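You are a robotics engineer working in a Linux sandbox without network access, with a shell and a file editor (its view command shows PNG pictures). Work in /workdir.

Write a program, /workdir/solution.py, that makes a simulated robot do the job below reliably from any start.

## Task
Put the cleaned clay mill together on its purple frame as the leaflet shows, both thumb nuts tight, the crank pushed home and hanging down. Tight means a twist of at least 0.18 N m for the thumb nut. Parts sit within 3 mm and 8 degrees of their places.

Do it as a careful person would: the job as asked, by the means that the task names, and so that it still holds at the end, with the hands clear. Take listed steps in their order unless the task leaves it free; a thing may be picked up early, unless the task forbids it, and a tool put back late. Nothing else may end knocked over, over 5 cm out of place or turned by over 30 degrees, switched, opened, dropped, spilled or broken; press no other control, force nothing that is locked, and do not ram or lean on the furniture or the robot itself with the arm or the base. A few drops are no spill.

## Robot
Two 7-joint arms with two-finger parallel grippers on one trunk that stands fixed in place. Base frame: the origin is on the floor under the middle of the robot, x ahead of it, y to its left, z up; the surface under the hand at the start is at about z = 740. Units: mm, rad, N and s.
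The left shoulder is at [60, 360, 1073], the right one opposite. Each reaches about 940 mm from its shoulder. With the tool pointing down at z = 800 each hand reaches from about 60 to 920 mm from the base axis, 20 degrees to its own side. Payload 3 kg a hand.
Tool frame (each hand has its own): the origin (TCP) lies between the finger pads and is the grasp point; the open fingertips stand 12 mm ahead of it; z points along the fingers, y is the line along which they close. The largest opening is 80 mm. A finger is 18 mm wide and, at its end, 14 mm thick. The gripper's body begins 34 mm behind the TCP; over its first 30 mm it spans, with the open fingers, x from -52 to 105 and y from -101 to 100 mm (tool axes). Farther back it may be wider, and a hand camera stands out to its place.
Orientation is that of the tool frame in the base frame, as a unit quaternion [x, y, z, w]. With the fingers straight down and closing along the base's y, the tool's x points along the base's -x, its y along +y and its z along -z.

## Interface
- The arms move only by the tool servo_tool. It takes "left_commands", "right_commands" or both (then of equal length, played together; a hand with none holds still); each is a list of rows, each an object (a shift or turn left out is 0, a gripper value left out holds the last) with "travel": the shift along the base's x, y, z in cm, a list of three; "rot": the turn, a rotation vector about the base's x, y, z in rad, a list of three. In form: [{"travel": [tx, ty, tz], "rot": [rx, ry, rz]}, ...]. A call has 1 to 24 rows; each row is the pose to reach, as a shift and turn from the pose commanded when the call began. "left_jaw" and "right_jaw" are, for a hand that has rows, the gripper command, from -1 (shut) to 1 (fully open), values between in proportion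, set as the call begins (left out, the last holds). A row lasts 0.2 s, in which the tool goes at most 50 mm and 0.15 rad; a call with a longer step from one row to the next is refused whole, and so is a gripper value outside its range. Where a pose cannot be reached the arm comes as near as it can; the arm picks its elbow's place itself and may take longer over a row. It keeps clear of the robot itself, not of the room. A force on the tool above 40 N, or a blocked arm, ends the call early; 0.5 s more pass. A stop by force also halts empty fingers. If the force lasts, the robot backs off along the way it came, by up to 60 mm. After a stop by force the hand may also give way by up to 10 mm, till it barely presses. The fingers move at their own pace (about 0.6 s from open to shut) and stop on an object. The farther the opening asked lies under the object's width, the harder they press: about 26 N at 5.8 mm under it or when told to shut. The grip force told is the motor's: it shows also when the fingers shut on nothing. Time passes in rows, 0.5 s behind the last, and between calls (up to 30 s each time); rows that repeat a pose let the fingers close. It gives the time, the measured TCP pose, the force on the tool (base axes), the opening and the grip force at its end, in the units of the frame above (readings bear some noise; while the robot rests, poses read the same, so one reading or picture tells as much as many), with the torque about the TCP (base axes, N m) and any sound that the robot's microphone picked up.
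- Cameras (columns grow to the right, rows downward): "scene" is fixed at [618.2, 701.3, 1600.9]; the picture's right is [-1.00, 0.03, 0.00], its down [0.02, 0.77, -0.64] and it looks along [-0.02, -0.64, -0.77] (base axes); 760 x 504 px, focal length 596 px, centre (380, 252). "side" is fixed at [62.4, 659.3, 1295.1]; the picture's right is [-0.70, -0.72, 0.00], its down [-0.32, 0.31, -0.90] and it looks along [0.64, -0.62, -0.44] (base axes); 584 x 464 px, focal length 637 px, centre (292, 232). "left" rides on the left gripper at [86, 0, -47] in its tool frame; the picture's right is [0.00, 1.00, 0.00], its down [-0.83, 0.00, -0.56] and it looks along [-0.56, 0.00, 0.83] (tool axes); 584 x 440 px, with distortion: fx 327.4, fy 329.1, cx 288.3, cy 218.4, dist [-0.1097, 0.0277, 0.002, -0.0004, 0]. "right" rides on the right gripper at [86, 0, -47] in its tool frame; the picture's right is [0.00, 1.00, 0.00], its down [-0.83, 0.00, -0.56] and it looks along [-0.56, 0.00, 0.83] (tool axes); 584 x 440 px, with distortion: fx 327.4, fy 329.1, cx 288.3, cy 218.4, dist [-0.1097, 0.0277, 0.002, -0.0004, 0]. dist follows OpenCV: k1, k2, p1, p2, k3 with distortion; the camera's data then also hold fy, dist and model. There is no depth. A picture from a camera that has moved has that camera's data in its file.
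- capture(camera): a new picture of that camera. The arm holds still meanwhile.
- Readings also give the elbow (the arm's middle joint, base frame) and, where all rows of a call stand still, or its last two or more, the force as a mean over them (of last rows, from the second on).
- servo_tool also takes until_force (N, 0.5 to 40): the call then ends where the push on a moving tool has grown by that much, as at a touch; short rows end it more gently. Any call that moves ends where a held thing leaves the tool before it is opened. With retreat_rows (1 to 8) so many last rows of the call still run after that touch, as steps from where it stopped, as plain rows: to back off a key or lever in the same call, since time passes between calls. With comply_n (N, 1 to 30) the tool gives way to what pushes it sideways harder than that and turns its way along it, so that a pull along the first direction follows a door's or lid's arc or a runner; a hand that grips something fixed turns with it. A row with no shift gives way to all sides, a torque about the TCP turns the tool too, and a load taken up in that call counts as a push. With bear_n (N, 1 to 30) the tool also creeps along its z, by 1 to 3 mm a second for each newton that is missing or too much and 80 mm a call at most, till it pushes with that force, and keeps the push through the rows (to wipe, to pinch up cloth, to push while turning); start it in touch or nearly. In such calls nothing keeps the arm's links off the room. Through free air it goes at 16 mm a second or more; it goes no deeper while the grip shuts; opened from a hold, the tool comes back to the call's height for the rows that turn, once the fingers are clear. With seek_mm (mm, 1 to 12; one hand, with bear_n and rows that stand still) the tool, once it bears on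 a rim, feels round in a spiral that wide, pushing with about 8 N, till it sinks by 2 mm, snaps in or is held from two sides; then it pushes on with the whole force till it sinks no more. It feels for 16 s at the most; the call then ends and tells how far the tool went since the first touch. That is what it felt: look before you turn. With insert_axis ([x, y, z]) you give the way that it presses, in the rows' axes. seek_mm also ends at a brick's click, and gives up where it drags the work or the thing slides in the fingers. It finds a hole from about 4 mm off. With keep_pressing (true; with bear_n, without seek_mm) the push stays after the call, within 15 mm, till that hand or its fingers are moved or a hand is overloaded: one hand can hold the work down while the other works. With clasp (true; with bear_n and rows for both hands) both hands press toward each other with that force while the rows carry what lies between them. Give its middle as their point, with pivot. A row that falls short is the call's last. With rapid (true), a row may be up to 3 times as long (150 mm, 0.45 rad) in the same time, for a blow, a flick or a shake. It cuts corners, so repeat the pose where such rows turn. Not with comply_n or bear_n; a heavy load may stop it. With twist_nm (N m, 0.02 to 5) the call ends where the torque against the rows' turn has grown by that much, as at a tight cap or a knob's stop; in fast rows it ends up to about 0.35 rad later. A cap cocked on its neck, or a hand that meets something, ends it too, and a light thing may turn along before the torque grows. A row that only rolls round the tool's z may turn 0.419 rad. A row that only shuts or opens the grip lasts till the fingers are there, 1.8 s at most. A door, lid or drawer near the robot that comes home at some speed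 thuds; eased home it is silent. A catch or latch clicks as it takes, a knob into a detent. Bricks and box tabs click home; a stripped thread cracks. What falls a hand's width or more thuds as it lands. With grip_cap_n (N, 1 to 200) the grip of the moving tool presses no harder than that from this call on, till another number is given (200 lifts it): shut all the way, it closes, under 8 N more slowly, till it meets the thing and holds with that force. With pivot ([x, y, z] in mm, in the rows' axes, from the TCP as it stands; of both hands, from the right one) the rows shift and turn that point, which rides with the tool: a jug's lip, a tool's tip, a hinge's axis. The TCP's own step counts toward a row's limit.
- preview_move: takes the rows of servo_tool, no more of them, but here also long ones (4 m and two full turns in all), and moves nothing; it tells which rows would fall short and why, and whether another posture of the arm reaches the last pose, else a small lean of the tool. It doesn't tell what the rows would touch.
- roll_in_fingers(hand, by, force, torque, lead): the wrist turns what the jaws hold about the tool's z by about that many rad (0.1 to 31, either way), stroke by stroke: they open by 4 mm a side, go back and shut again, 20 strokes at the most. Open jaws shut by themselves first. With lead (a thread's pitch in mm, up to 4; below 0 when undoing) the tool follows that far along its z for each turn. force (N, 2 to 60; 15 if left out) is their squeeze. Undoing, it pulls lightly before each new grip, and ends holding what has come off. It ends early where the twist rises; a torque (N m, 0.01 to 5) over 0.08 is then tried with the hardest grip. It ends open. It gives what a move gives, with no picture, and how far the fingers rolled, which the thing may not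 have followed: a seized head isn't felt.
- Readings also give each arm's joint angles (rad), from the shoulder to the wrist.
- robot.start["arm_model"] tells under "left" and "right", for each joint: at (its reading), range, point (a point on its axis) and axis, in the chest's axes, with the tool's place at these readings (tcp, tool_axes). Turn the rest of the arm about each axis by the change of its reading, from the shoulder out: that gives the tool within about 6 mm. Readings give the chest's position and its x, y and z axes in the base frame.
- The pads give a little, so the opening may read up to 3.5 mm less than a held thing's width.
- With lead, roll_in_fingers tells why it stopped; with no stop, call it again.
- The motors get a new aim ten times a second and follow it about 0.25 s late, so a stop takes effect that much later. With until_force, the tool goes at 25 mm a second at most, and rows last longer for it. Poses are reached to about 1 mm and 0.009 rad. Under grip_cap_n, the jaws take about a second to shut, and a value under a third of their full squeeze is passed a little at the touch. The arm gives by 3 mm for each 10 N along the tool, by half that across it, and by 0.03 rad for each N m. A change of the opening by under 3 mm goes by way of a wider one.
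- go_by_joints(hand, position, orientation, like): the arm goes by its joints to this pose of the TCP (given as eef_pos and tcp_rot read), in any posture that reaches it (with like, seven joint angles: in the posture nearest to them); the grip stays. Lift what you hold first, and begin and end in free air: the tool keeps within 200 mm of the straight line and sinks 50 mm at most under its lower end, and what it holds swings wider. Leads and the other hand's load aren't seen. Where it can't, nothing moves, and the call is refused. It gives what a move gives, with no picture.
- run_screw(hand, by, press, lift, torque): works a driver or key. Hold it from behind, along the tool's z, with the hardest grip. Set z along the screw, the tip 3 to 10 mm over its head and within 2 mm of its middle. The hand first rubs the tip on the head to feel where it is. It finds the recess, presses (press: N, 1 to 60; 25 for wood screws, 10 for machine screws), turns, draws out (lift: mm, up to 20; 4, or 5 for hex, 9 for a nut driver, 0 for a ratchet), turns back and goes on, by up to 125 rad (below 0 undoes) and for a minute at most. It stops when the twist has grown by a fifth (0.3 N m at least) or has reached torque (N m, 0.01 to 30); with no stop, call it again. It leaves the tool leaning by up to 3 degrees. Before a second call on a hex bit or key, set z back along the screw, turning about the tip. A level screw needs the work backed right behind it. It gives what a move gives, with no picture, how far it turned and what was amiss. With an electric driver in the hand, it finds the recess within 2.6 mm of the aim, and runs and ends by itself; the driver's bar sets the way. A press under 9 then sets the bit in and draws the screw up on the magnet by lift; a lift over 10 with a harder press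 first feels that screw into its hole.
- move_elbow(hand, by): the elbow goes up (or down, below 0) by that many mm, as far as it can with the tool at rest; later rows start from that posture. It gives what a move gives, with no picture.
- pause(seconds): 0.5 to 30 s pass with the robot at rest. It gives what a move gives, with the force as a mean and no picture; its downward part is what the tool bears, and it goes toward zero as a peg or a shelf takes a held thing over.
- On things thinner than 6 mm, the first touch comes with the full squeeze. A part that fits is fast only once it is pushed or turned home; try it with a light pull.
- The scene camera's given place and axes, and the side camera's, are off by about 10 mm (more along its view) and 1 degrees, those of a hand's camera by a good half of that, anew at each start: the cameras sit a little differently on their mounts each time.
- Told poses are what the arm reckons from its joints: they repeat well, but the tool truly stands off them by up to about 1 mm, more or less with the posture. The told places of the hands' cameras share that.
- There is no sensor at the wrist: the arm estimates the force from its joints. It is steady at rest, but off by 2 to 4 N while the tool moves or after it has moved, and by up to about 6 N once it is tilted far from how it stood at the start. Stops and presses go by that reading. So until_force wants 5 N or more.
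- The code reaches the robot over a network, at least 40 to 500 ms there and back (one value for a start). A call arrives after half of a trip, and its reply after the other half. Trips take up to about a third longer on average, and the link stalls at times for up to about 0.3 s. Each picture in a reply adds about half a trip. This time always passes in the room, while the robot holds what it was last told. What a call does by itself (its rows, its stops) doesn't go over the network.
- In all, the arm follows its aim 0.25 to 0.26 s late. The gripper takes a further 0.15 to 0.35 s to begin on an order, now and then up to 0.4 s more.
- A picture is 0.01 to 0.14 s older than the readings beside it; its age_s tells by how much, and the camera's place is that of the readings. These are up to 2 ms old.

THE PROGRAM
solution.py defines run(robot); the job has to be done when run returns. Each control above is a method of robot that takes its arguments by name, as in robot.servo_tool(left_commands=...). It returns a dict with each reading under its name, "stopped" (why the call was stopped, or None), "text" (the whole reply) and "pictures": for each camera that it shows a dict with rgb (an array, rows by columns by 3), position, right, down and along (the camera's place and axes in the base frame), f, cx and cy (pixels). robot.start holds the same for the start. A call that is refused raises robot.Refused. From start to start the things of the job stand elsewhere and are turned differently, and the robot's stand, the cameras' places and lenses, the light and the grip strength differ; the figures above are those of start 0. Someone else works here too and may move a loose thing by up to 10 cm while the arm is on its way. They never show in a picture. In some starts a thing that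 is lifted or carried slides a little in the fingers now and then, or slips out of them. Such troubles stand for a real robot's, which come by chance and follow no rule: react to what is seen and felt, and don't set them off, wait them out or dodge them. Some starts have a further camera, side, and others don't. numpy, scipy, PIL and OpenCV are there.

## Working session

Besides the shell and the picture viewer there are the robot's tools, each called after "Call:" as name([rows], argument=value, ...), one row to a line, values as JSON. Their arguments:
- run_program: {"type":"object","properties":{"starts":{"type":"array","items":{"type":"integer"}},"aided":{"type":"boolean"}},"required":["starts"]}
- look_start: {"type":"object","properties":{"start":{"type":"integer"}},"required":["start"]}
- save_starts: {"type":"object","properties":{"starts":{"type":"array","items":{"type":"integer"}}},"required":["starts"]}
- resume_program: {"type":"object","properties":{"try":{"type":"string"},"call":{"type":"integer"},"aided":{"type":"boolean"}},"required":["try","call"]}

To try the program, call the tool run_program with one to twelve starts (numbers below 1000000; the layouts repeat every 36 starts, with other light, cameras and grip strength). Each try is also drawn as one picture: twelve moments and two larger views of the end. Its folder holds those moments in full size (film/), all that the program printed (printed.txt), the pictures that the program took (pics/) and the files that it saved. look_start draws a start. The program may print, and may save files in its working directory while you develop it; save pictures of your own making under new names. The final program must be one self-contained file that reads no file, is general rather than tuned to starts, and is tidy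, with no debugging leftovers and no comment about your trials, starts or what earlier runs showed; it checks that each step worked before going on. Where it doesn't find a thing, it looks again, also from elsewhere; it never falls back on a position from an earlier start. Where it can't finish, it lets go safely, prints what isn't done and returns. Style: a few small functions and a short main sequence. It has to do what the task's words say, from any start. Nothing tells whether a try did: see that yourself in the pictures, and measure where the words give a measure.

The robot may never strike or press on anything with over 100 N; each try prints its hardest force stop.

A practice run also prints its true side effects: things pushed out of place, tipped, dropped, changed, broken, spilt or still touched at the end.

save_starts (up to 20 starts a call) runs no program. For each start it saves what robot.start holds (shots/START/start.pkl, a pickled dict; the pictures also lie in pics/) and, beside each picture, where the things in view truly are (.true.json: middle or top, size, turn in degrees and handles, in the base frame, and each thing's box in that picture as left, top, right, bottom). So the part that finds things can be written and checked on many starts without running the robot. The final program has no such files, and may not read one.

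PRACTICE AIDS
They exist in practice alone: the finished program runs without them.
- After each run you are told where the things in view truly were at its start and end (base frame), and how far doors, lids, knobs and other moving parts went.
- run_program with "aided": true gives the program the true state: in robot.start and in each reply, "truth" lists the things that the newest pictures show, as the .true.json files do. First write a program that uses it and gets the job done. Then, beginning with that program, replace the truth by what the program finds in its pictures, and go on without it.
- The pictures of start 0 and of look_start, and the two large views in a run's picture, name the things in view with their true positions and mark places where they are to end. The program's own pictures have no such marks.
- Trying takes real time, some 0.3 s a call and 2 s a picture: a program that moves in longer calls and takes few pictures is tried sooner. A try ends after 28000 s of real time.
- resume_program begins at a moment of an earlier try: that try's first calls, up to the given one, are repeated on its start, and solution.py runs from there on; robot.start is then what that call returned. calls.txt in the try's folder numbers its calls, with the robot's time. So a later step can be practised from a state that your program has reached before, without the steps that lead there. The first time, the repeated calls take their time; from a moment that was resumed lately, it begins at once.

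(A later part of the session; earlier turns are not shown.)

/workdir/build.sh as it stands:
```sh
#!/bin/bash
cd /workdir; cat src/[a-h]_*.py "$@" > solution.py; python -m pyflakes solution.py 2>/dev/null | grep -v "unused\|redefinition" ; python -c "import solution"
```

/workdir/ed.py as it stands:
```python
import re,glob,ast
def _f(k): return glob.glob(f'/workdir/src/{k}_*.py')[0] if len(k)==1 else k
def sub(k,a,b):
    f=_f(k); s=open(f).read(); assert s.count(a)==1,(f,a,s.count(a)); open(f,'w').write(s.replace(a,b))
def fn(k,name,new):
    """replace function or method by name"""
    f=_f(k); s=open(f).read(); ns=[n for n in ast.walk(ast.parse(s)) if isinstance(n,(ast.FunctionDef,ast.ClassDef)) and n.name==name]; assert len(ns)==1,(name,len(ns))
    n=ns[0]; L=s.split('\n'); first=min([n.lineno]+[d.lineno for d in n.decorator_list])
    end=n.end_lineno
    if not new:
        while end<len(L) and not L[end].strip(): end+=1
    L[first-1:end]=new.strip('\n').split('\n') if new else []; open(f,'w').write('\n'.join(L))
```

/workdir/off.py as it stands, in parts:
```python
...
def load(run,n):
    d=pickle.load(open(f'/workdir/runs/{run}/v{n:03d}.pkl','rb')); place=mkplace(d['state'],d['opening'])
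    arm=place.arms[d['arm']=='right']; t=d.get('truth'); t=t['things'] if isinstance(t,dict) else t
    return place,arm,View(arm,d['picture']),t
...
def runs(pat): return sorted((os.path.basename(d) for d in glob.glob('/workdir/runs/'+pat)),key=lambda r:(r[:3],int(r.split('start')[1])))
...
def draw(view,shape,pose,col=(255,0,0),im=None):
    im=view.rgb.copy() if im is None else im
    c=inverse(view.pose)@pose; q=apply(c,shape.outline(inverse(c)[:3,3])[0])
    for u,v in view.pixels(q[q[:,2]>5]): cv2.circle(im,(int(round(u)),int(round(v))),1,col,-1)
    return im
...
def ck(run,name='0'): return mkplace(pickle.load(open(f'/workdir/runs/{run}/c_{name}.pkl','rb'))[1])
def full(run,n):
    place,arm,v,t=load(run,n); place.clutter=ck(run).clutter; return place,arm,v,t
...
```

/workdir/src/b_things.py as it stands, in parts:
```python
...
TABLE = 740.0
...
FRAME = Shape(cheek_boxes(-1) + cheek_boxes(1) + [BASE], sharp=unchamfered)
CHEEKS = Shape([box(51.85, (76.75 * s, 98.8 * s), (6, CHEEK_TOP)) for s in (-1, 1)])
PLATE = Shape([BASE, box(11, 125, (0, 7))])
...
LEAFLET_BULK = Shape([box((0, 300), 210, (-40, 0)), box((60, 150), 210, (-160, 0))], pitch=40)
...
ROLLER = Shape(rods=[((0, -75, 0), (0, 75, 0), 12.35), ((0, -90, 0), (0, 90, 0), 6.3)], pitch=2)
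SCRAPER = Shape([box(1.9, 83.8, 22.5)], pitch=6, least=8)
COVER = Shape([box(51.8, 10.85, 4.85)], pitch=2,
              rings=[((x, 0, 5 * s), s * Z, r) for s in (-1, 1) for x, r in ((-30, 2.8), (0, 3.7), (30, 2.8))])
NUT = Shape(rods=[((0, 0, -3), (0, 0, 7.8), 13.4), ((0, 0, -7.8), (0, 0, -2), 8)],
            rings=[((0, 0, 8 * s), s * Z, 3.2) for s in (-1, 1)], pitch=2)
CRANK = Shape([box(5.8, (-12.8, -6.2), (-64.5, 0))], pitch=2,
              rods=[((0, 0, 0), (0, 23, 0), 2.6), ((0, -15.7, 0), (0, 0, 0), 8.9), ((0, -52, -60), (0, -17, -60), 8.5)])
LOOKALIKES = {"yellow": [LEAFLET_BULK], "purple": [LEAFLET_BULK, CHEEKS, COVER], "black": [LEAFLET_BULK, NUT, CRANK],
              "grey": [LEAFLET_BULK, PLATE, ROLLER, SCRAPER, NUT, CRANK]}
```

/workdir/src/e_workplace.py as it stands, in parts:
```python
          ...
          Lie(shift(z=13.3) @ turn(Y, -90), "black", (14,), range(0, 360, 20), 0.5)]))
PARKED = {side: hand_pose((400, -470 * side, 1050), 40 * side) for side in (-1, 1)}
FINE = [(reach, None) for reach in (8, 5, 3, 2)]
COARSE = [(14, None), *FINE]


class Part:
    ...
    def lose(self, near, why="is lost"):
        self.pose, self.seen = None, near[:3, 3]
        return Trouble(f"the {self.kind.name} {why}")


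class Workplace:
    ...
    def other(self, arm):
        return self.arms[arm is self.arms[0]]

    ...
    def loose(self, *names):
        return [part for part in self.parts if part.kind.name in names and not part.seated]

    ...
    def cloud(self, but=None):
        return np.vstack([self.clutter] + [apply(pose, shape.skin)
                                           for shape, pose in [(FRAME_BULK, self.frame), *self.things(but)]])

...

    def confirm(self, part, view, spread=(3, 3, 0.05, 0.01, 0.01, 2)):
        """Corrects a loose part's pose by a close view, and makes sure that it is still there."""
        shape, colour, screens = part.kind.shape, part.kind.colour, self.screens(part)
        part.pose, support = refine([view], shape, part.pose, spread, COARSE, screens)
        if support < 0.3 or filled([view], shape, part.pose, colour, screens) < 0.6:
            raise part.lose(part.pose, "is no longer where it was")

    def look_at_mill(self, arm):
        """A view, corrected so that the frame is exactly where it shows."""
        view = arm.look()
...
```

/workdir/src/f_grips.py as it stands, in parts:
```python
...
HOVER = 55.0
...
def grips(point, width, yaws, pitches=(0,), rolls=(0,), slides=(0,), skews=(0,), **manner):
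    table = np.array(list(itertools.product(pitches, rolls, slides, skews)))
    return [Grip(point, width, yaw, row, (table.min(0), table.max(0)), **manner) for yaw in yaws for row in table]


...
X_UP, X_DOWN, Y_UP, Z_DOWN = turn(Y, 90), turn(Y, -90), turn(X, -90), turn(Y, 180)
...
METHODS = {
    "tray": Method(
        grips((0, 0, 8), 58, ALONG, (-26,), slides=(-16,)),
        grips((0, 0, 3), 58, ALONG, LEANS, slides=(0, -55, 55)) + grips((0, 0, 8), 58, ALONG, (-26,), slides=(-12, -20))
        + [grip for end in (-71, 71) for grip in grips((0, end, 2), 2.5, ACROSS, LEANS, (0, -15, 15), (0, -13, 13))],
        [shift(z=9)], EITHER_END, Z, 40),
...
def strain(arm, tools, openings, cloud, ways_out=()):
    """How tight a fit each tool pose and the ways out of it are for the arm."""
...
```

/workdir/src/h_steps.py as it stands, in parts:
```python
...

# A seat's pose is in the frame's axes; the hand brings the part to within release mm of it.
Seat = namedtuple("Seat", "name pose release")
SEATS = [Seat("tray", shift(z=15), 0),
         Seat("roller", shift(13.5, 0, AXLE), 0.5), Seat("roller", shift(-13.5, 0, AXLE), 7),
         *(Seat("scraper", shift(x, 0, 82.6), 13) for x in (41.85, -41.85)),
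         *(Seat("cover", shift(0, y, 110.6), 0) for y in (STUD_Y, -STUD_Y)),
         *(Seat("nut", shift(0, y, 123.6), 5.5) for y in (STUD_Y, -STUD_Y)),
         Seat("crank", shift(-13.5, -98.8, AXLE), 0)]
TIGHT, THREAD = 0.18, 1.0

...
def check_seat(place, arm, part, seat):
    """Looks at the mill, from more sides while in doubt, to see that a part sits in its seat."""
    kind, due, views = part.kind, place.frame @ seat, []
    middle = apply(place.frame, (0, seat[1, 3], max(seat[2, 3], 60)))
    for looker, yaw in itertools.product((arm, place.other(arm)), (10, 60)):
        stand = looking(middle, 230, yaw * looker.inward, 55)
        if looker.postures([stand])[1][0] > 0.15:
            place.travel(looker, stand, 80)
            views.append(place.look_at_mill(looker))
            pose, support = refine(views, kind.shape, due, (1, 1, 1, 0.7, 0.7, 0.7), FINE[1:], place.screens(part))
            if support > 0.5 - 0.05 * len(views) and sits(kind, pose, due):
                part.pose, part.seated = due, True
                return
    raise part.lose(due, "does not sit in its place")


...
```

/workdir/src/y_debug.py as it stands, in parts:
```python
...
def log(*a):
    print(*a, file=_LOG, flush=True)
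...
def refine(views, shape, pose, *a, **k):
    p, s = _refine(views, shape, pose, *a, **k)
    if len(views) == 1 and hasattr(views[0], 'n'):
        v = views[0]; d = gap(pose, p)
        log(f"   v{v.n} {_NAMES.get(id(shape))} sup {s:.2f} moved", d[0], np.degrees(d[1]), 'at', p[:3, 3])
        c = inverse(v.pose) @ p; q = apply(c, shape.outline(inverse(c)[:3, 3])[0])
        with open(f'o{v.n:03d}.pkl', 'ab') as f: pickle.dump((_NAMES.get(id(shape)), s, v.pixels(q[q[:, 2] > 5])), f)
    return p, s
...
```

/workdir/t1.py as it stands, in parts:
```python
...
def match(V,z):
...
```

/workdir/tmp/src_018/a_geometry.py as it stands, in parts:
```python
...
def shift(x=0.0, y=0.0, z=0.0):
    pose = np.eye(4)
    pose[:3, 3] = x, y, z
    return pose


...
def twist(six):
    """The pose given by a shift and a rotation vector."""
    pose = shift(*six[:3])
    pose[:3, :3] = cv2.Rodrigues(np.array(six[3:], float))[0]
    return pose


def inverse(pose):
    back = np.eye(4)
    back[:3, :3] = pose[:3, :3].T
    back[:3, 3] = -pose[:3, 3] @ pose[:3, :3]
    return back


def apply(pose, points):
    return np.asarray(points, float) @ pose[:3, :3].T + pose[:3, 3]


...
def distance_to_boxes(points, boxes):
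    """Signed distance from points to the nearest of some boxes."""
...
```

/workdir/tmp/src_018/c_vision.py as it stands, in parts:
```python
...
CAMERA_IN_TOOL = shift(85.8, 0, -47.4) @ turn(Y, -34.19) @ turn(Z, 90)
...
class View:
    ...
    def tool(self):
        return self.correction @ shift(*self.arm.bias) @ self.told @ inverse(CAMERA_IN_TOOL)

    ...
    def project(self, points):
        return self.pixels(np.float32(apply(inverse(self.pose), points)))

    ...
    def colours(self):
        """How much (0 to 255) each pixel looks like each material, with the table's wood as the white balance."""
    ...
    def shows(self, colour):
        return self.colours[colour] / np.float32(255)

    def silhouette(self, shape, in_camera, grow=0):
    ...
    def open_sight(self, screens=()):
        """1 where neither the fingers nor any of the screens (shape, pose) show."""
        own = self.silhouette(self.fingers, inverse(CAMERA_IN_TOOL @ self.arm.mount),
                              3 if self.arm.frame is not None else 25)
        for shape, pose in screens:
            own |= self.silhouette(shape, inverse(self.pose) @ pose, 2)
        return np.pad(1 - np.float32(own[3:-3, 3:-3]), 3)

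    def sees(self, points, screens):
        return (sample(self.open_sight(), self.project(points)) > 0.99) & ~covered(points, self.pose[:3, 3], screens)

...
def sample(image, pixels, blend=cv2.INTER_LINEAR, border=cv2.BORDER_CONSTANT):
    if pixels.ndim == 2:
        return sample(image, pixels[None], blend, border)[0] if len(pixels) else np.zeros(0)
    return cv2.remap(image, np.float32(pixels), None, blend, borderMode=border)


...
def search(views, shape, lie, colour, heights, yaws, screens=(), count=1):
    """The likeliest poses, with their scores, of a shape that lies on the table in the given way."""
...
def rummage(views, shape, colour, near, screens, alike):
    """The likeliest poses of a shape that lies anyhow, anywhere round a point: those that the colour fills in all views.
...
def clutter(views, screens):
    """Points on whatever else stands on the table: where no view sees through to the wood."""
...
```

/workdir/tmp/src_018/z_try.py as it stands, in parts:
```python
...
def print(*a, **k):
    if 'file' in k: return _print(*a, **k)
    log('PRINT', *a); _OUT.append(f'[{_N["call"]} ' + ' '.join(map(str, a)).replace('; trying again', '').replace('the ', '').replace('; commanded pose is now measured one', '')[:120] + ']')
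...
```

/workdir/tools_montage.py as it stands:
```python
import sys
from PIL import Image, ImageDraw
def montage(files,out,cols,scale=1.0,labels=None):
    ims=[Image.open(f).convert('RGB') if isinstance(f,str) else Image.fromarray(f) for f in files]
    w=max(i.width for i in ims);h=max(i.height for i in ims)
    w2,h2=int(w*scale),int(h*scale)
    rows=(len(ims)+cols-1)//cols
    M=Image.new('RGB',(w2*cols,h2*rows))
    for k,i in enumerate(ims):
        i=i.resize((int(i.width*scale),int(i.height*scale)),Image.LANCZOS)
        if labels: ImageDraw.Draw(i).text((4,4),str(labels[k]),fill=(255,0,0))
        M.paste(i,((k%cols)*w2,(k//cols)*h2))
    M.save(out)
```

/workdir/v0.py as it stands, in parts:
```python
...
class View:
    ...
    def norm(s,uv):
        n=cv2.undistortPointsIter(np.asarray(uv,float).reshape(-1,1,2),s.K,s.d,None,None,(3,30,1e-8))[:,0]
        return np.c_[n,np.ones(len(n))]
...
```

```bash
cd /workdir && grep -h "FIND" runs/019_start42/log.txt | sed -n '11,19p' | cut -c1-150; echo; grep -h "FIND" runs/019_start8/log.txt | sed -n '11,16p' | cut -c1-150; grep -h "FIND nut" runs/019_start{8,67,2,5,42,43}/log.txt | cut -c1-150; ./lg.sh 019_start43 28 36 150;  ./lg.sh 019_start42 34 41 150; ./lg.sh 019_start67 33 36 150; ./lg.sh 019_start5 32 41 150; ./lg.sh 019_start5 70 77 150
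```

```text
FIND cover [44, 46, 48, 50] rating 1.03 [791.   -68.69 744.97  -0.    -0.   -85.09]
FIND roller [94, 96, 98, 100] rating 0.44 [944.77 272.06 822.36  25.71  27.15 131.06]
FIND roller [129, 131, 133, 135] rating 0.15 None
FIND roller [129, 131, 133, 135, 138, 140, 144, 146] rating 0.18 None
FIND roller [148, 150, 152, 154] rating 0.46 [ 952.01 -264.72  816.03   29.92   -0.49   40.58]
FIND roller [161, 163, 165, 167] rating 0.22 None
FIND roller [161, 163, 165, 167, 171, 173, 176, 178] rating 0.20 None
FIND roller [180, 182, 185, 188] rating 0.34 [ 954.92 -261.03  817.35   30.      1.57   43.14]
FIND roller [196, 199, 201, 203] rating 0.25 None

FIND nut [46, 48, 50, 52] rating 0.78 [ 827.8  -192.44  748.03  113.28 -139.88    0.  ]
FIND roller [87, 89, 91, 94] rating 0.33 [1001.41 -295.9   781.37   33.99   10.42   68.35]
FIND roller [122, 124] rating 0.52 [ 775.5  -455.32  787.76   46.26   -6.85    4.5 ]
FIND roller [130, 132, 134, 136] rating 0.26 None
FIND roller [130, 132, 134, 136, 140, 142, 145, 147] rating 0.18 None
FIND roller [149, 151, 153, 155] rating 0.32 [ 993.71 -318.39  785.96   25.39   -1.5    38.86]
FIND nut [18, 20, 22, 24, 26, 28, 30, 32] rating 0.61 [ 632.54 -372.05  747.97    0.     -0.     66.  ]
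FIND nut [18, 20, 22, 24, 26, 28, 30, 32] rating 0.51 [ 873.34 -180.31  747.99   -0.     -0.    -96.  ]
FIND nut [46, 48, 50, 52] rating 0.78 [ 827.8  -192.44  748.03  113.28 -139.88    0.  ]
FIND nut [18, 20, 22, 24, 26, 28, 30, 32] rating 0.75 [ 724.73 -325.36  747.97    0.     -0.    -30.  ]
FIND nut [18, 20, 22, 24, 26, 28, 30, 32] rating 0.54 [457.5  110.47 747.99   0.    -0.    36.  ]
FIND nut [379, 382, 384, 386] rating 0.89 [618.16  95.66 747.99  -0.    -0.   -74.  ]
FIND nut [440, 443, 445, 447] rating 0.67 [ 627.3    61.87  748.    -58.59 -170.2    -0.  ]
FIND nut [18, 20, 22, 24, 26, 28, 30, 32] rating 0.86 [ 819.43 -209.78  747.96   -0.     -0.   -142.  ]
FIND nut [18, 20, 22, 24, 26, 28, 30, 32] rating 0.76 [ 503.54    7.82  747.88   -0.     -0.   -148.  ]
FIND nut [291, 293, 295, 297] rating 0.96 [520.11  10.61 747.99   0.     0.   174.  ]
FIND nut [18, 20, 22, 24, 26, 28, 30, 32] rating 0.71 [ 770.55 -141.79  747.95    0.     -0.     78.  ]
FIND nut [18, 20, 22, 24, 26, 28, 30, 32] rating 0.64 [558.65 130.13 747.96  -0.    -0.   -75.99]
FIND nut [388, 390, 392, 394] rating 0.89 [558.14 129.82 747.99  -0.    -0.   -68.  ]
FIND nut [18, 20, 22, 24, 26, 28, 30, 32] rating 0.75 [ 617.75 -166.51  747.92   -0.     -0.    -82.  ]
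FIND nut [18, 20, 22, 24, 26, 28, 30, 32] rating 0.73 [478.25 -27.9  747.92   0.    -0.   -14.  ]
FIND nut [473, 476, 479, 482] rating 0.93 [520.9   -5.63 748.     0.    -0.   -10.  ]
FIND nut [18, 20, 22, 24, 26, 28, 30, 32] rating 0.81 [545.62 237.48 747.96   0.    -0.   -26.  ]
FIND nut [18, 20, 22, 24, 26, 28, 30, 32] rating 0.71 [ 444.97 -139.47  747.93    0.     -0.    102.  ]
FIND nut [258, 260, 263, 266] rating 0.97 [594.21 -28.55 748.    -0.    -0.   -84.  ]
#29 t59 r 15r [28. -287.1 11.2] -> [759.9 -282.8 984.0] o 80.1 0.1
#31 t63 r 13r [-360. -187.3 65.9] -> [399.9 -469.6 1050.2] o 80.1 0.1
FIND tray [18 20 22 24 26 28 30 32] rating 0.89 [817.48 -184.66 748.96 0. 0. 92.17]
FIND cover [18 20 22 24 26 28 30 32] rating 1.02 [831.14 -275.06 744.78 0. -0. -147.63]
FIND cover [18 20 22 24 26 28 30 32] rating 0.99 [855.88 -37.6 744.98 0. -0. 101.93]
FIND roller [18 20 22 24 26 28 30 32] rating 0.80 [755.66 224.34 762.25 -1.61 -11.93 -15.33]
FIND roller [18 20 22 24 26 28 30 32] rating 0.76 [810.45 209.17 762.24 -1.62 -11.93 -15.41]
FIND crank [18 20 22 24 26 28 30 32] rating 0.76 [620.1 -94.2 748.79 -16.95 88.84 16.95]
FIND scraper [18 20 22 24 26 28 30 32] rating 0.74 [699.73 239.73 770.49 -0. -0. -15.17]
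FIND scraper [18 20 22 24 26 28 30 32] rating 0.71 [656.32 251.87 770.47 -0. -0. -15.24]
FIND nut [18 20 22 24 26 28 30 32] rating 0.81 [545.62 237.48 747.96 0. -0. -26.]
FIND nut [18 20 22 24 26 28 30 32] rating 0.71 [444.97 -139.47 747.93 0. -0. 102.]
===== 0 call 32 cpu 24
#33 t94 l 24r [333.3 -355.7 -163.2] {jaw: 0.09} -> [733.0 114.2 886.5] o 43.9 0.0
#34 t95 l 8r [90.9 -97. -79.5] {jaw: 0.09} -> [774.6 69.4 865.9] o 43.9 0.0 {stopped: 5 (left hand): the force on the tool passed its limit at 40 N st
PRINT the left stop: 5 (left hand): the force on the tool passed its limit at 40 N 
#35 t97 l 4r [0. 0. 114.1] -> [775.2 69.7 979.6] o 43.9 0.1 {stops so far: 1 the hardest at 40 N}
#36 t104 l 8r [49.2 -52.2 -172.6] {jaw: 0.09} -> [824.3 18.0 807.6] o 43.9 0.1 {stops so far: 1 the hardest at 40 N}
 v37 COVER sup 0.81 moved [-0.23 0.1 -0.02] [0. -0. -0.02] at [855.64 -37.5 744.96]
#35 t103 r 2r [1.1 -1. -9.9] -> [811.6 -124.7 799.1] o 55.1 0.0
#36 t106 r 10r [3.1 -2.2 -44.8] {uf: 8.0} -> [815.1 -126.9 759.7] o 55.1 0.0 {stopped: " 10 (right hand): touch
#37 t107 r 4r [-0.2 0.4 -5.2] {uf: 10.0} -> [814.8 -125.0 754.8] o 55.1 0.1
#38 t110 r 5r [0. 0. 0.] {jaw: -1.0} -> [815.0 -125.8 754.8] o 0.0 22.8
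#39 t113 r 5r [0. 0. 0.] {jaw: 0.37} -> [815.0 -125.8 754.8] o 55.3 0.1
#40 t115 r 5r [-3.8 2.9 54.8] -> [812.0 -123.4 810.0] o 55.3 0.1
PRINT the cover was not between the fingers
#41 t117 r 6r [0. 0. 170.5] -> [811.3 -122.8 980.4] o 55.3 0.2
===== lost41 call 41 cpu 32
#33 t97 l 24r [329. -380.2 -174.] {jaw: 0.21} -> [728.3 89.7 875.4] o 48.0 0.1
#34 t99 l 6r [59.8 -69.1 -66.6] {jaw: 0.21} -> [788.2 20.8 809.1] o 48.0 0.0
 v35 COVER sup 0.13 moved [2.27 3.12 -0.] [0. -0. 1.15] at [801.86 -22.85 744.96]
PRINT the cover is no longer where it was
#36 t101 l 6r [0. 0. 170.7] -> [788.7 20.9 979.5] o 48.0 0.1
===== lost36 call 36 cpu 34
#33 t98 r 15r [327.6 205.1 -237.2] {jaw: -0.66} -> [727.2 -263.8 812.6] o 12.9 0.1
 v34 TRAY sup 0.83 moved [0.77 1.32 -0.03] [0. 0. 1.11] at [806.91 -299.02 748.88]
#35 t100 r 2r [2.6 -1.5 -9.7] -> [730.0 -266.2 802.5] o 12.9 0.1
#36 t103 r 10r [10.7 -4.6 -43.3] {uf: 8.0} -> [740.7 -270.7 759.9] o 12.9 0.0
#37 t106 r 5r [0. 0. 0.] {jaw: -1.0} -> [740.6 -270.7 759.9] o 2.2 28.3
#38 t108 r 5r [0. 0. 30.] -> [740.8 -270.9 789.6] o 2.2 28.4
 v39 TRUE tray in tool [0. -3.8 -17.9] 157.0 15 [770.0 824.0]
 v39 TRAY sup 0.03 moved [-0.04 0.43 1.15] [-0.01 -0.01 0.03] at [807.09 -298.58 779.91]
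#40 t112 r 22r [-393.1 286.3 4.] -> [542.1 -125.1 792.5] o 0.0 21.1 {stopped: 12 (right hand): the held thing left the tool}
PRINT the right stop: 12 (right hand): the held thing left the tool
#41 t114 r 6r [0. 0. 187.5] -> [543.2 -126.4 980.0] o 0.0 21.0
===== lost41 call 41 cpu 32
#70 t191 r 4r [-7.2 1.6 -17.2] {jaw: 0.73} -> [695.6 -213.6 813.4] o 68.8 0.1
 v71 TRAY sup 0.64 moved [-0.64 -0.41 0.01] [0. 0. 0.01] at [685.12 -216.91 749.49]
#72 t193 r 2r [-5.1 -0.7 -9.] -> [690.1 -214.6 804.6] o 68.8 0.1
#73 t196 r 11r [-19.6 -0.9 -40.5] {uf: 8.0} -> [670.7 -215.3 764.4] o 68.8 0.0
#74 t199 r 5r [0. 0. 0.] {jaw: -1.0} -> [670.4 -215.5 763.6] o 57.4 27.7
#75 t202 r 5r [0. 0. 30.] -> [670.6 -215.7 793.9] o 0.0 15.4 {stopped: 5 (right hand): the held thing left the tool}
 v76 TRUE tray in tool [-9. -0.8 29.7] -179.0 0 [740.0 758.0]
PRINT the tray slipped out of the fingers
#77 t204 r 6r [0. 0. 186.1] -> [670.5 -215.8 980.6] o 0.0 15.6
===== lost77 call 77 cpu 41
```

```bash
cd /workdir && python show.py 019_start42 94-100 c=4 s=.7 raw=1 && cp tmp/a.png tmp/m0.png && python show.py 019_start8 87-94 c=4 s=.7 raw=1 && cp tmp/a.png tmp/m1.png && python show.py 019_start5 256-266 c=4 s=.7 raw=1 && cp tmp/a.png tmp/m2.png && python show.py 019_start67 440-447 c=4 s=.7 raw=1 && python -c "
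import cv2,numpy as np
ims=[cv2.imread(f'tmp/{n}.png') for n in ('m0','m1','m2','a')]; w=max(i.shape[1] for i in ims)
cv2.imwrite('tmp/b.png',np.vstack([np.pad(i[:308],((0,0),(0,w-i.shape[1]),(0,0))) for i in ims]))"; grep "TRUE nut" runs/019_start67/log.txt | tail -3;  grep "TRUE nut" runs/019_start8/log.txt | tail -2
```

```text
   v622 TRUE nut in tool [-1.7 -0.2  5.5] -30.0 180 [766.0, 782.0]
   v635 TRUE nut in tool [-0.9  0.1  2.5] -31.0 180 [769.0, 785.0]
   v647 TRUE nut in tool [-1.4 -0.3  2.1] -31.0 180 [770.0, 786.0]
   v671 TRUE nut in tool [-3.2 -0.   2.2] 10.0 180 [770.0, 786.0]
   v683 TRUE nut in tool [-0.5 -0.7  1.8] 11.0 180 [770.0, 786.0]
```

View /workdir/tmp/b.png

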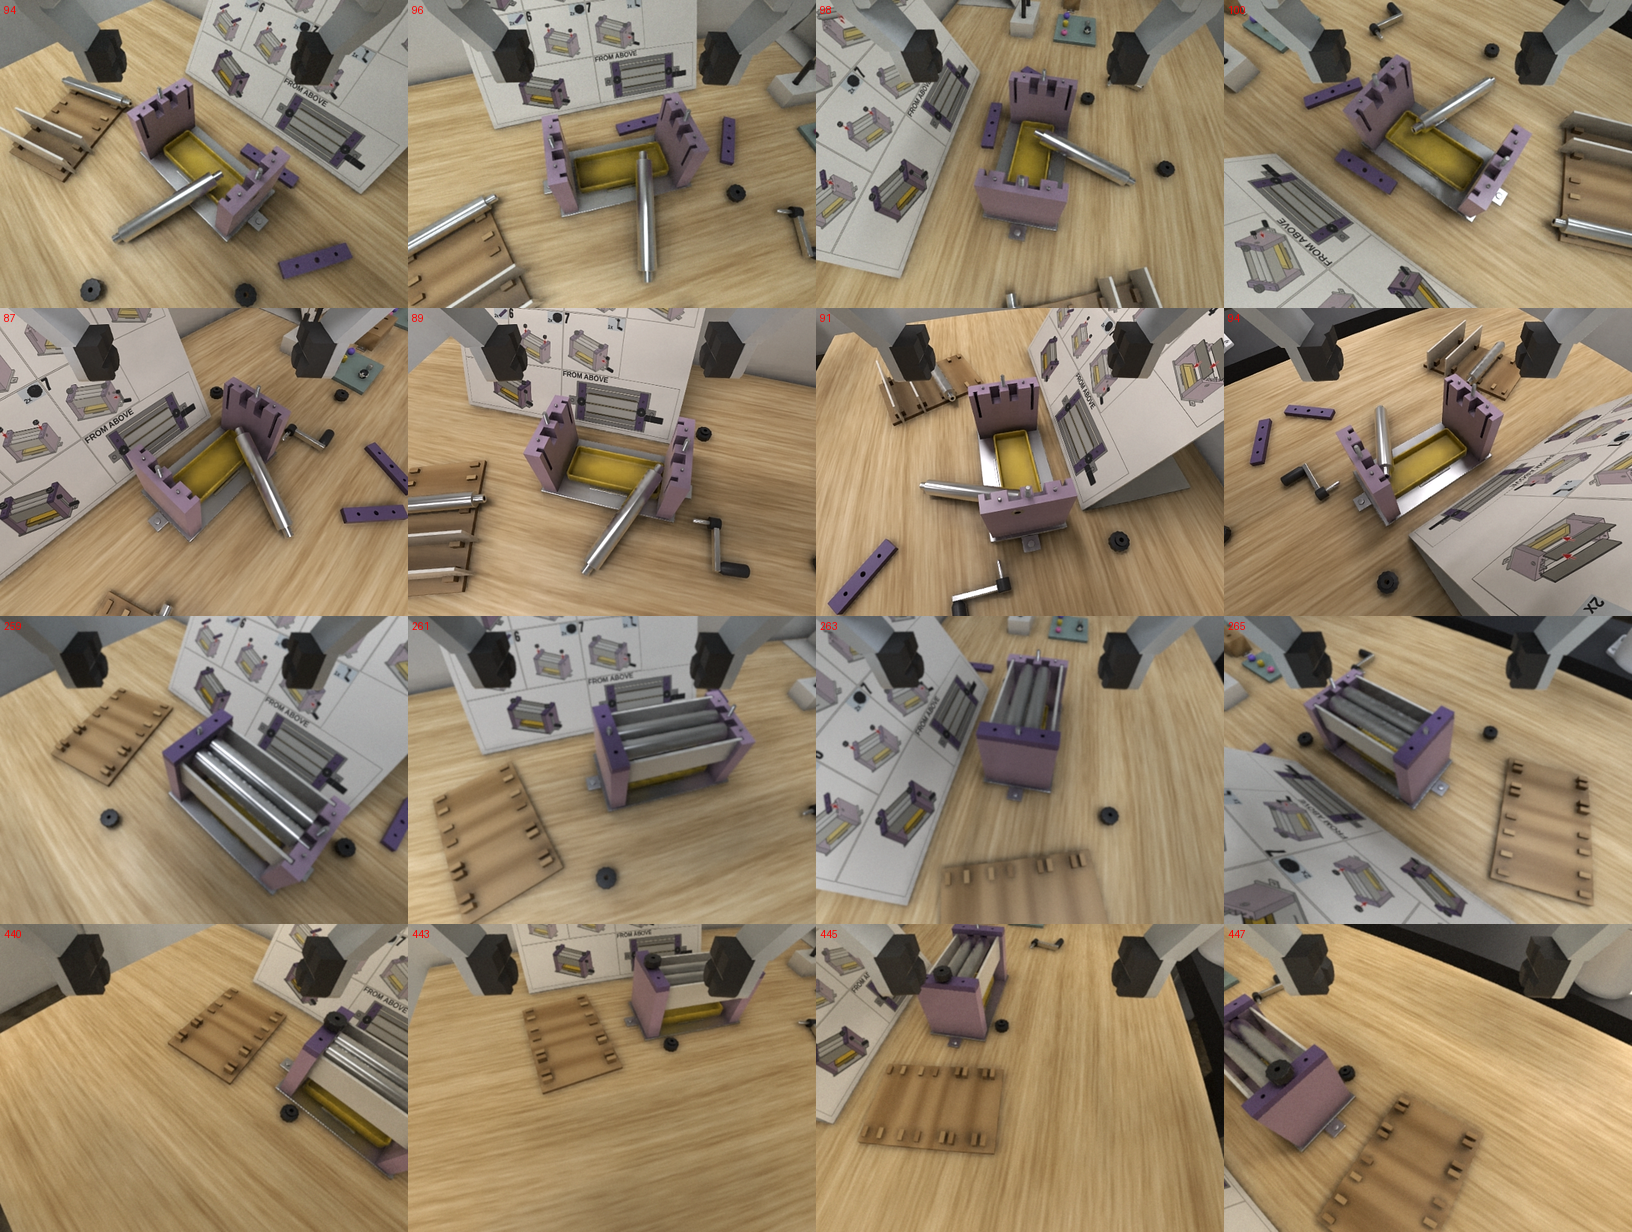

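```bash
cd /workdir && ./build.sh && cat > cases.py <<'E'
"""all locate events so far: cases() -> (run, call, place, part, views, truth thing)"""
from off import *
import re
def cases(pat='01[6-9]_*',kinds=None):
    for run in [r for p in pat.split(',') for r in runs(p)]:
        last=None; seen=[]
        for l in open(f'/workdir/runs/{run}/log.txt'):
            m=re.match(r'===== lost(\d+)',l)
            if m: last=int(m[1])
            m=re.match(r'FIND (\w+) \[(.*?)\]',l)
            if m and last:
                ns=[int(x) for x in m[2].split(',')]; call,last=last,None
                if kinds and m[1] not in kinds: continue
                place=ck(run,f'lost{call}'); L=[load(run,n) for n in ns if n>call]
                part=[p for p in place.loose(m[1]) if p.pose is None][0]
                T=[t for x in L for t in x[3] or [] if m[1] in t['name']]
                mid=lambda p:apply(p.pose,(p.kind.shape.bounds[:,0].min(0)+p.kind.shape.bounds[:,1].max(0))/2)
                T=[t for t in T if all(p.pose is None or p.kind is not part.kind or np.linalg.norm(mid(p)-t['centre'])>8 for p in place.parts)]
                if not T or any(np.allclose(T[0]['centre'],s,atol=3) for s in seen): continue
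                seen.append(T[0]['centre']); yield run,call,place,part,[x[2] for x in L],T[0]
def middle(part): return apply(part.pose,(part.kind.shape.bounds[:,0].min(0)+part.kind.shape.bounds[:,1].max(0))/2)
E
cat > tmp/x.py <<'E'
from cases import *
ims=[]
for run,call,place,part,views,t in cases('019_start42,019_start8',['roller']):
    screens=place.screens(part); kind=part.kind
    alike=[(s,p) for s,p in [(PLATE,place.frame),(CHEEKS,place.frame),*screens] if s in LOOKALIKES[kind.colour]]
    ps=rummage(views,kind.shape,kind.colour,part.seen,screens,alike)
    print(run,t['centre'],t['tilt'],[p[:3,3].round().tolist() for p in ps[::3]])
    for v in views:
        ims.append(np.dstack([np.uint8(255*cv2.morphologyEx(v.shows('grey')*v.open_sight(alike),cv2.MORPH_TOPHAT,np.ones((91,91)))),v.colours['not wood']//2,np.uint8(255*(1-v.open_sight(screens)))])[::-1,::-1].copy())
montage(ims,'tmp/a.png',4,.6,[str(i) for i in range(len(ims))])
E
python - < tmp/x.py
```

```text
019_start42 [621.0, -14.0, 766.0] 79 [[952.0, 286.0, 826.0], [945.0, 278.0, 831.0], [949.0, 283.0, 828.0], [941.0, 276.0, 833.0]]
019_start8 [633.0, -83.0, 767.0] 78 [[1011.0, -310.0, 797.0], [1000.0, -314.0, 798.0], [1004.0, -300.0, 797.0], [1002.0, -303.0, 802.0]]
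```

View /workdir/tmp/a.png

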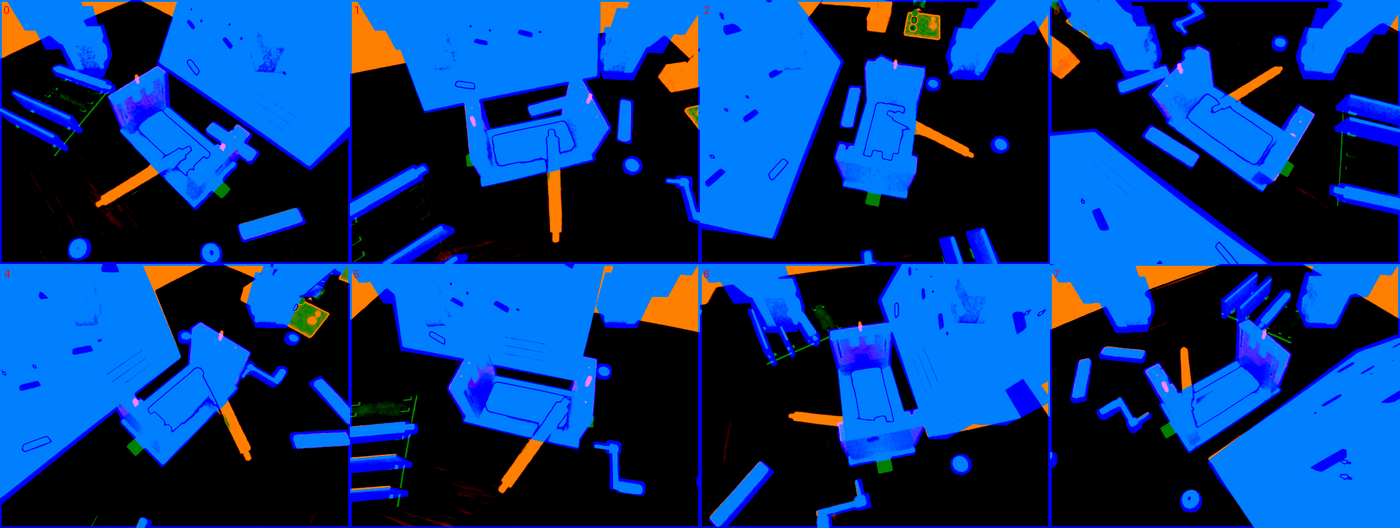

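```bash
cd /workdir && python - <<'E'
from ed import *
fn('c','filled','''
def filled(views, shape, pose, colour, screens, unseen=0.0):
    """How much of the shape has the colour, as far as the views can tell; unseen is the answer where they cannot."""
    points, shown = apply(pose, shape.skin), []
    for view in views:
        pixels = view.project(points[view.sees(points, screens)])
        telling = sample(view.open_sight(screens, colour), pixels) > 0.99
        shown.extend(sample(cv2.dilate(view.shows(colour), np.ones((5, 5))), pixels[telling]))
    return np.mean(shown + [unseen] * (12 - len(shown)))
''')
fn('c','open_sight','''
    def open_sight(self, screens=(), colour=None):
        """1 where neither the fingers show nor any of the screens (shape, pose), or any that might pass for the colour."""
        own = self.silhouette(self.fingers, inverse(CAMERA_IN_TOOL @ self.arm.mount),
                              3 if self.arm.frame is not None else 25)
        for shape, pose in screens:
            for piece in [shape] if colour is None else LOOKALIKES[colour].get(shape, ()):
                own |= self.silhouette(piece, inverse(self.pose) @ pose, 2)
        return np.pad(1 - np.float32(own[3:-3, 3:-3]), 3)
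''')
sub('b','''LOOKALIKES = {"yellow": [LEAFLET_BULK], "purple": [LEAFLET_BULK, CHEEKS, COVER], "black": [LEAFLET_BULK, NUT, CRANK],
              "grey": [LEAFLET_BULK, PLATE, ROLLER, SCRAPER, NUT, CRANK]}''',
'''LOOKALIKES = {colour: {FRAME: of_frame, **{shape: [shape] for shape in (LEAFLET_BULK, *whole)}}
              for colour, of_frame, whole in (("yellow", [], []), ("purple", [CHEEKS], [COVER]), ("black", [], [NUT, CRANK]),
                                              ("grey", [PLATE], [ROLLER, SCRAPER, NUT, CRANK]))}''')
fn('c','rummage','''
def rummage(views, shape, colour, near, screens):
    """The likeliest poses of a shape that lies anyhow, anywhere round a point: those that the colour fills in all views."""
    random, images = np.random.default_rng(0), []
    for view in views:
        patches = cv2.morphologyEx(view.shows(colour), cv2.MORPH_TOPHAT, np.ones((91, 91))) * view.open_sight(screens, colour)
        images.append(cv2.GaussianBlur(np.maximum(patches - 0.4, -0.4 * view.open_sight(screens)), (0, 0), 1.5))

    def evidence(points):
        shown = np.array([sample(image, view.project(points)) for view, image in zip(views, images)])
        agreed = np.maximum(shown, 0).mean(0) ** 2 / 0.6 + np.minimum(shown, 0).mean(0)
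        return np.where(points[..., 2] > TABLE - 1, agreed, -0.4)

    def score(sixes):
        turned = Rotation.from_rotvec(sixes[:, 3:]).as_matrix() @ skin.T
        return evidence(turned.swapaxes(1, 2) + sixes[:, None, :3]).mean(1)

    skin = random.permutation(shape.skin)[:80]
    spots = random.uniform((-260, -260, 0), (260, 260, 150), (800, 500, 3)) + (*near[:2], TABLE)
    spots = spots.reshape(-1, 3)[np.argsort(-evidence(spots), axis=None)[np.int32(random.random(12000) ** 2 * 500)]]
    turns = Rotation.random(len(spots), random_state=0)
    sixes = np.c_[spots - turns.apply(random.choice(skin, len(spots)) * 0.7), turns.as_rotvec()]
    for count, step in ((800, 8), (400, 4), (150, 2), (60, 0.7)):
        sixes = sixes[np.argsort(-score(sixes))[:count]]
        scores = score(sixes)
        for _ in range(40):
            tried = sixes + random.normal(0, step, sixes.shape) * (1, 1, 1, 0.03, 0.03, 0.03) * random.random(sixes.shape)
            better = np.maximum(score(tried), scores)
            sixes, scores = np.where((better > scores)[:, None], tried, sixes), better
    return [twist(six) for six in sixes[np.argsort(-scores)[:48:4]]]
''')
fn('e','find','''
    def supported(self, shape, pose):
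        """Whether a thing could lie like that: on the table or on a known thing, and neither in one nor in the clutter."""
        skin = apply(pose, shape.skin)
        gaps = {other: distance_to_boxes(apply(inverse(where), skin), other.bounds).min() for other, where in self.screens()}
        low = skin[:, 2].min() - TABLE
        return (min(low, gaps[FRAME], gaps[LEAFLET_BULK]) > -6 and min(low - 20, *gaps.values()) < 6
                and np.mean(cKDTree(self.clutter).query(skin)[0] < 12) < 0.4)

    def find(self, part, views, anyhow=False):
        """Looks for a part in some views: in its lies and, if need be, in its seats and anyhow round where it last was."""
        kind, screens, found = part.kind, self.screens(part), []
        for lie in kind.lies if anyhow else kind.lies[:1]:
            for pose, score in search(views, kind.shape, lie.pose, lie.cue, lie.heights, lie.yaws, screens, 3):
                if score > lie.least:
                    pose, support = refine(views, kind.shape, pose, (5, 5, 0.05, 0.01, 0.01, 4), FINE[1:], screens)
                    found.append((support + (0.08 if lie is kind.lies[0] else 0.05), pose))
        if anyhow:
            for pose in rummage(views, kind.shape, kind.colour, part.seen, screens):
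                found.append(refine(views, kind.shape, pose, (5, 5, 5, 8, 8, 8), FINE, screens)[::-1])
            for seat in [seat for seat in SEATS if seat.name == kind.name][-len(self.loose(kind.name)):]:
                found.append(refine(views, kind.shape, self.frame @ seat.pose, SNUG, FINE[1:], screens)[::-1])
        rating, pose = max(((support * filled(views, kind.shape, pose, kind.colour, screens), pose)
                            for support, pose in found if self.supported(kind.shape, pose)),
                           key=lambda one: one[0], default=(0, None))
        if rating > 0.3:
            part.pose = max((pose @ same for same in kind.symmetries), key=lambda one: one[2, :3] @ (0.2, 0.1, 1))
        return rating
''')
fn('e','confirm','''
    def confirm(self, part, view, spread=(3, 3, 0.05, 0.01, 0.01, 2)):
        """Corrects a loose part's pose by a close view, if that shows it, and makes sure that it is still there."""
        shape, colour, screens = part.kind.shape, part.kind.colour, self.screens(part)
        if view.sees(apply(part.pose, shape.skin), screens).mean() > 0.15:
            part.pose, support = refine([view], shape, part.pose, spread, COARSE, screens)
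            if support < 0.3 or filled([view], shape, part.pose, colour, screens, 1) < 0.6:
                raise part.lose(part.pose, "is no longer where it was")
''')
s=open('src/h_steps.py').read()
a=s.index("# A seat's pose is"); b=s.index("TIGHT, THREAD")
seats=s[a:b]; open('src/h_steps.py','w').write(s[:a]+s[b:])
sub('e','PARKED = {',seats+'PARKED = {')
sub('e','COARSE = [(14, None), *FINE]\n','COARSE = [(14, None), *FINE]\nSNUG = (1, 1, 1, 0.7, 0.7, 0.7)\n')
sub('h','(1, 1, 1, 0.7, 0.7, 0.7)','SNUG')
E
./build.sh; cat > tmp/cases.py <<'E'
from cases import *
import sys,time,os
from multiprocessing import Pool
def one(run):
    out=[]
    for run,call,place,part,views,t in cases(run):
        if len(views)<2: continue
        t0=time.time(); r=place.find(part,views,True)
        e=np.linalg.norm(middle(part)-t['centre']) if part.pose is not None else -1
        out.append(f"{run[1:3]}/{run[9:]}#{call} {part.kind.name[:3]} t{t['tilt']} z{t['centre'][2]-740:.0f} r{r:.2f} e{e:.0f}"+(' !!!' if not 0<=e<5 else ''))
    return out
with Pool(os.cpu_count()) as p: print('; '.join(sum(p.map(one,runs(os.environ.get('PAT','01[6-9]_*')),1),[])))
E
nproc; time python - < tmp/cases.py
```

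```text
2
16/0#208 nut t0 z8 r0.94 e0; 16/6#53 tra t0 z9 r0.74 e0; 16/6#90 cov t0 z5 r1.05 e1; 17/6#93 cov t0 z5 r1.05 e0; 17/7#40 tra t0 z9 r0.78 e1; 17/16#32 tra t0 z9 r0.90 e2; 17/23#32 tra t0 z9 r0.81 e1; 17/25#32 tra t0 z9 r0.95 e1; 18/7#72 cov t0 z5 r1.04 e1; 18/25#36 tra t0 z9 r1.02 e2; 18/25#164 scr t90 z22 r0.39 e21 !!!; 18/28#63 nut t90 z13 r0.19 e-1 !!!; 18/31#61 tra t0 z9 r0.94 e1; 18/33#165 cov t0 z5 r1.02 e0; 19/2#54 tra t0 z9 r0.88 e0; 19/2#107 rol t82 z22 r0.48 e2; 19/2#225 cov t180 z5 r1.02 e0; 19/2#288 nut t0 z8 r0.96 e1; 19/2#409 cra t90 z9 r0.82 e1; 19/2#428 cra t90 z9 r0.83 e0; 19/5#41 tra t0 z9 r0.85 e2; 19/5#59 tra t0 z9 r0.68 e1; 19/5#77 tra t0 z9 r0.84 e1; 19/5#142 rol t90 z23 r0.63 e1; 19/5#255 cov t0 z111 r0.72 e1; 19/5#385 nut t0 z8 r0.89 e0; 19/5#493 cra t90 z9 r0.70 e1; 19/8#44 nut t180 z8 r0.78 e3; 19/8#83 rol t78 z27 r0.72 e1; 19/8#315 cov t0 z111 r0.81 e0; 19/8#700 cra t90 z9 r0.78 e2; 19/42#41 cov t0 z5 r1.03 e1; 19/42#92 rol t79 z26 r0.73 e1; 19/42#342 cov t0 z111 r0.84 e2; 19/42#357 cov t0 z5 r1.03 e0; 19/42#470 nut t0 z8 r0.93 e1; 19/42#612 cra t90 z9 r0.77 e0; 19/43#46 cov t180 z5 r1.03 e1; 19/43#100 rol t88 z23 r0.68 e1; 19/43#254 nut t0 z8 r0.97 e0; 19/43#396 cra t90 z9 r0.81 e1; 19/67#36 cov t0 z5 r1.02 e0; 19/67#93 rol t90 z13 r0.70 e1; 19/67#128 rol t90 z12 r0.68 e0; 19/67#215 scr t90 z2 r0.97 e0; 19/67#250 scr t90 z5 r0.89 e1; 19/67#316 cov t0 z5 r1.06 e1; 19/67#376 nut t0 z8 r0.89 e0; 19/67#435 nut t180 z8 r0.67 e0; 19/67#665 cra t90 z9 r0.85 e1
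real	2m9.907s
user	3m36.882s
sys	0m4.915s
```

```bash
cd /workdir && cat > tmp/x.py <<'E'
from cases import *
ims=[]
for run,call,place,part,views,t in cases('018_start25,018_start28',['scraper','nut']):
    r=place.find(part,views,True); print(t['centre'],t['yaw'],part.pose)
    for v in views[:4]: ims.append((draw(v,part.kind.shape,part.pose) if part.pose is not None else v.rgb)[::-1,::-1].copy())
montage(ims,'tmp/a.png',4,.7,[str(i) for i in range(len(ims))])
place,giver,v,t=full('019_start67',622); taker=place.other(giver)
for pitch in (0,-25,-48):
  g0=grips((0,0,2.5),27,(0,),(pitch,),axes=Z_DOWN)[0]; giver.held=inverse(g0.hold)
  options=METHODS['nut'].fitting; hand=cKDTree(giver.skin(inverse(giver.held)))
  for grip in options:
    apart=hand.query(taker.skin(grip.pose,grip.opening))[0].min()
    if apart<4: continue
    holds=((giver,inverse(giver.held),giver.opening),(taker,grip.pose,grip.opening))
    turns=np.array([twist([0,0,0,*rot]) for rot in Rotation.random(2000,random_state=0).as_rotvec()])
    askew=-sum((turns@hold)[:,:3,2]@(0.3,arm.inward,-0.8) for arm,hold,_ in holds)
    poses=[shift(x,y,TABLE+z)@turns[i] for i in askew.argsort()[:16] for x in (470,520) for y in (-50,50) for z in (110,170,240)]
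    s=[strain(arm,np.array(poses)@hold,o,place.cloud()+25*Z,[lambda tool:tool@shift(z=-2*HOVER)]) for arm,hold,o in holds]
    print(pitch,round(apart,1),[(x<50).sum() for x in s],sum(s).min().round(1))
E
python - < tmp/x.py
```

```text
[639.0, 300.0, 762.0] -98.0 [[ -0.   -0.1   1.  642.7]
 [  0.   -1.   -0.1 297.1]
 [  1.    0.    0.  742. ]
 [  0.    0.    0.    1. ]]
[971.0, -131.0, 753.0] 58.0 None
0 10.6 [np.int64(25), np.int64(12)] 5920.9
0 10.6 [np.int64(25), np.int64(20)] 5920.8
-25 8.3 [np.int64(59), np.int64(98)] 5476.7
-25 8.3 [np.int64(59), np.int64(7)] 5919.7
-48 7.8 [np.int64(45), np.int64(155)] 1.5
-48 7.8 [np.int64(45), np.int64(20)] 2.2
```

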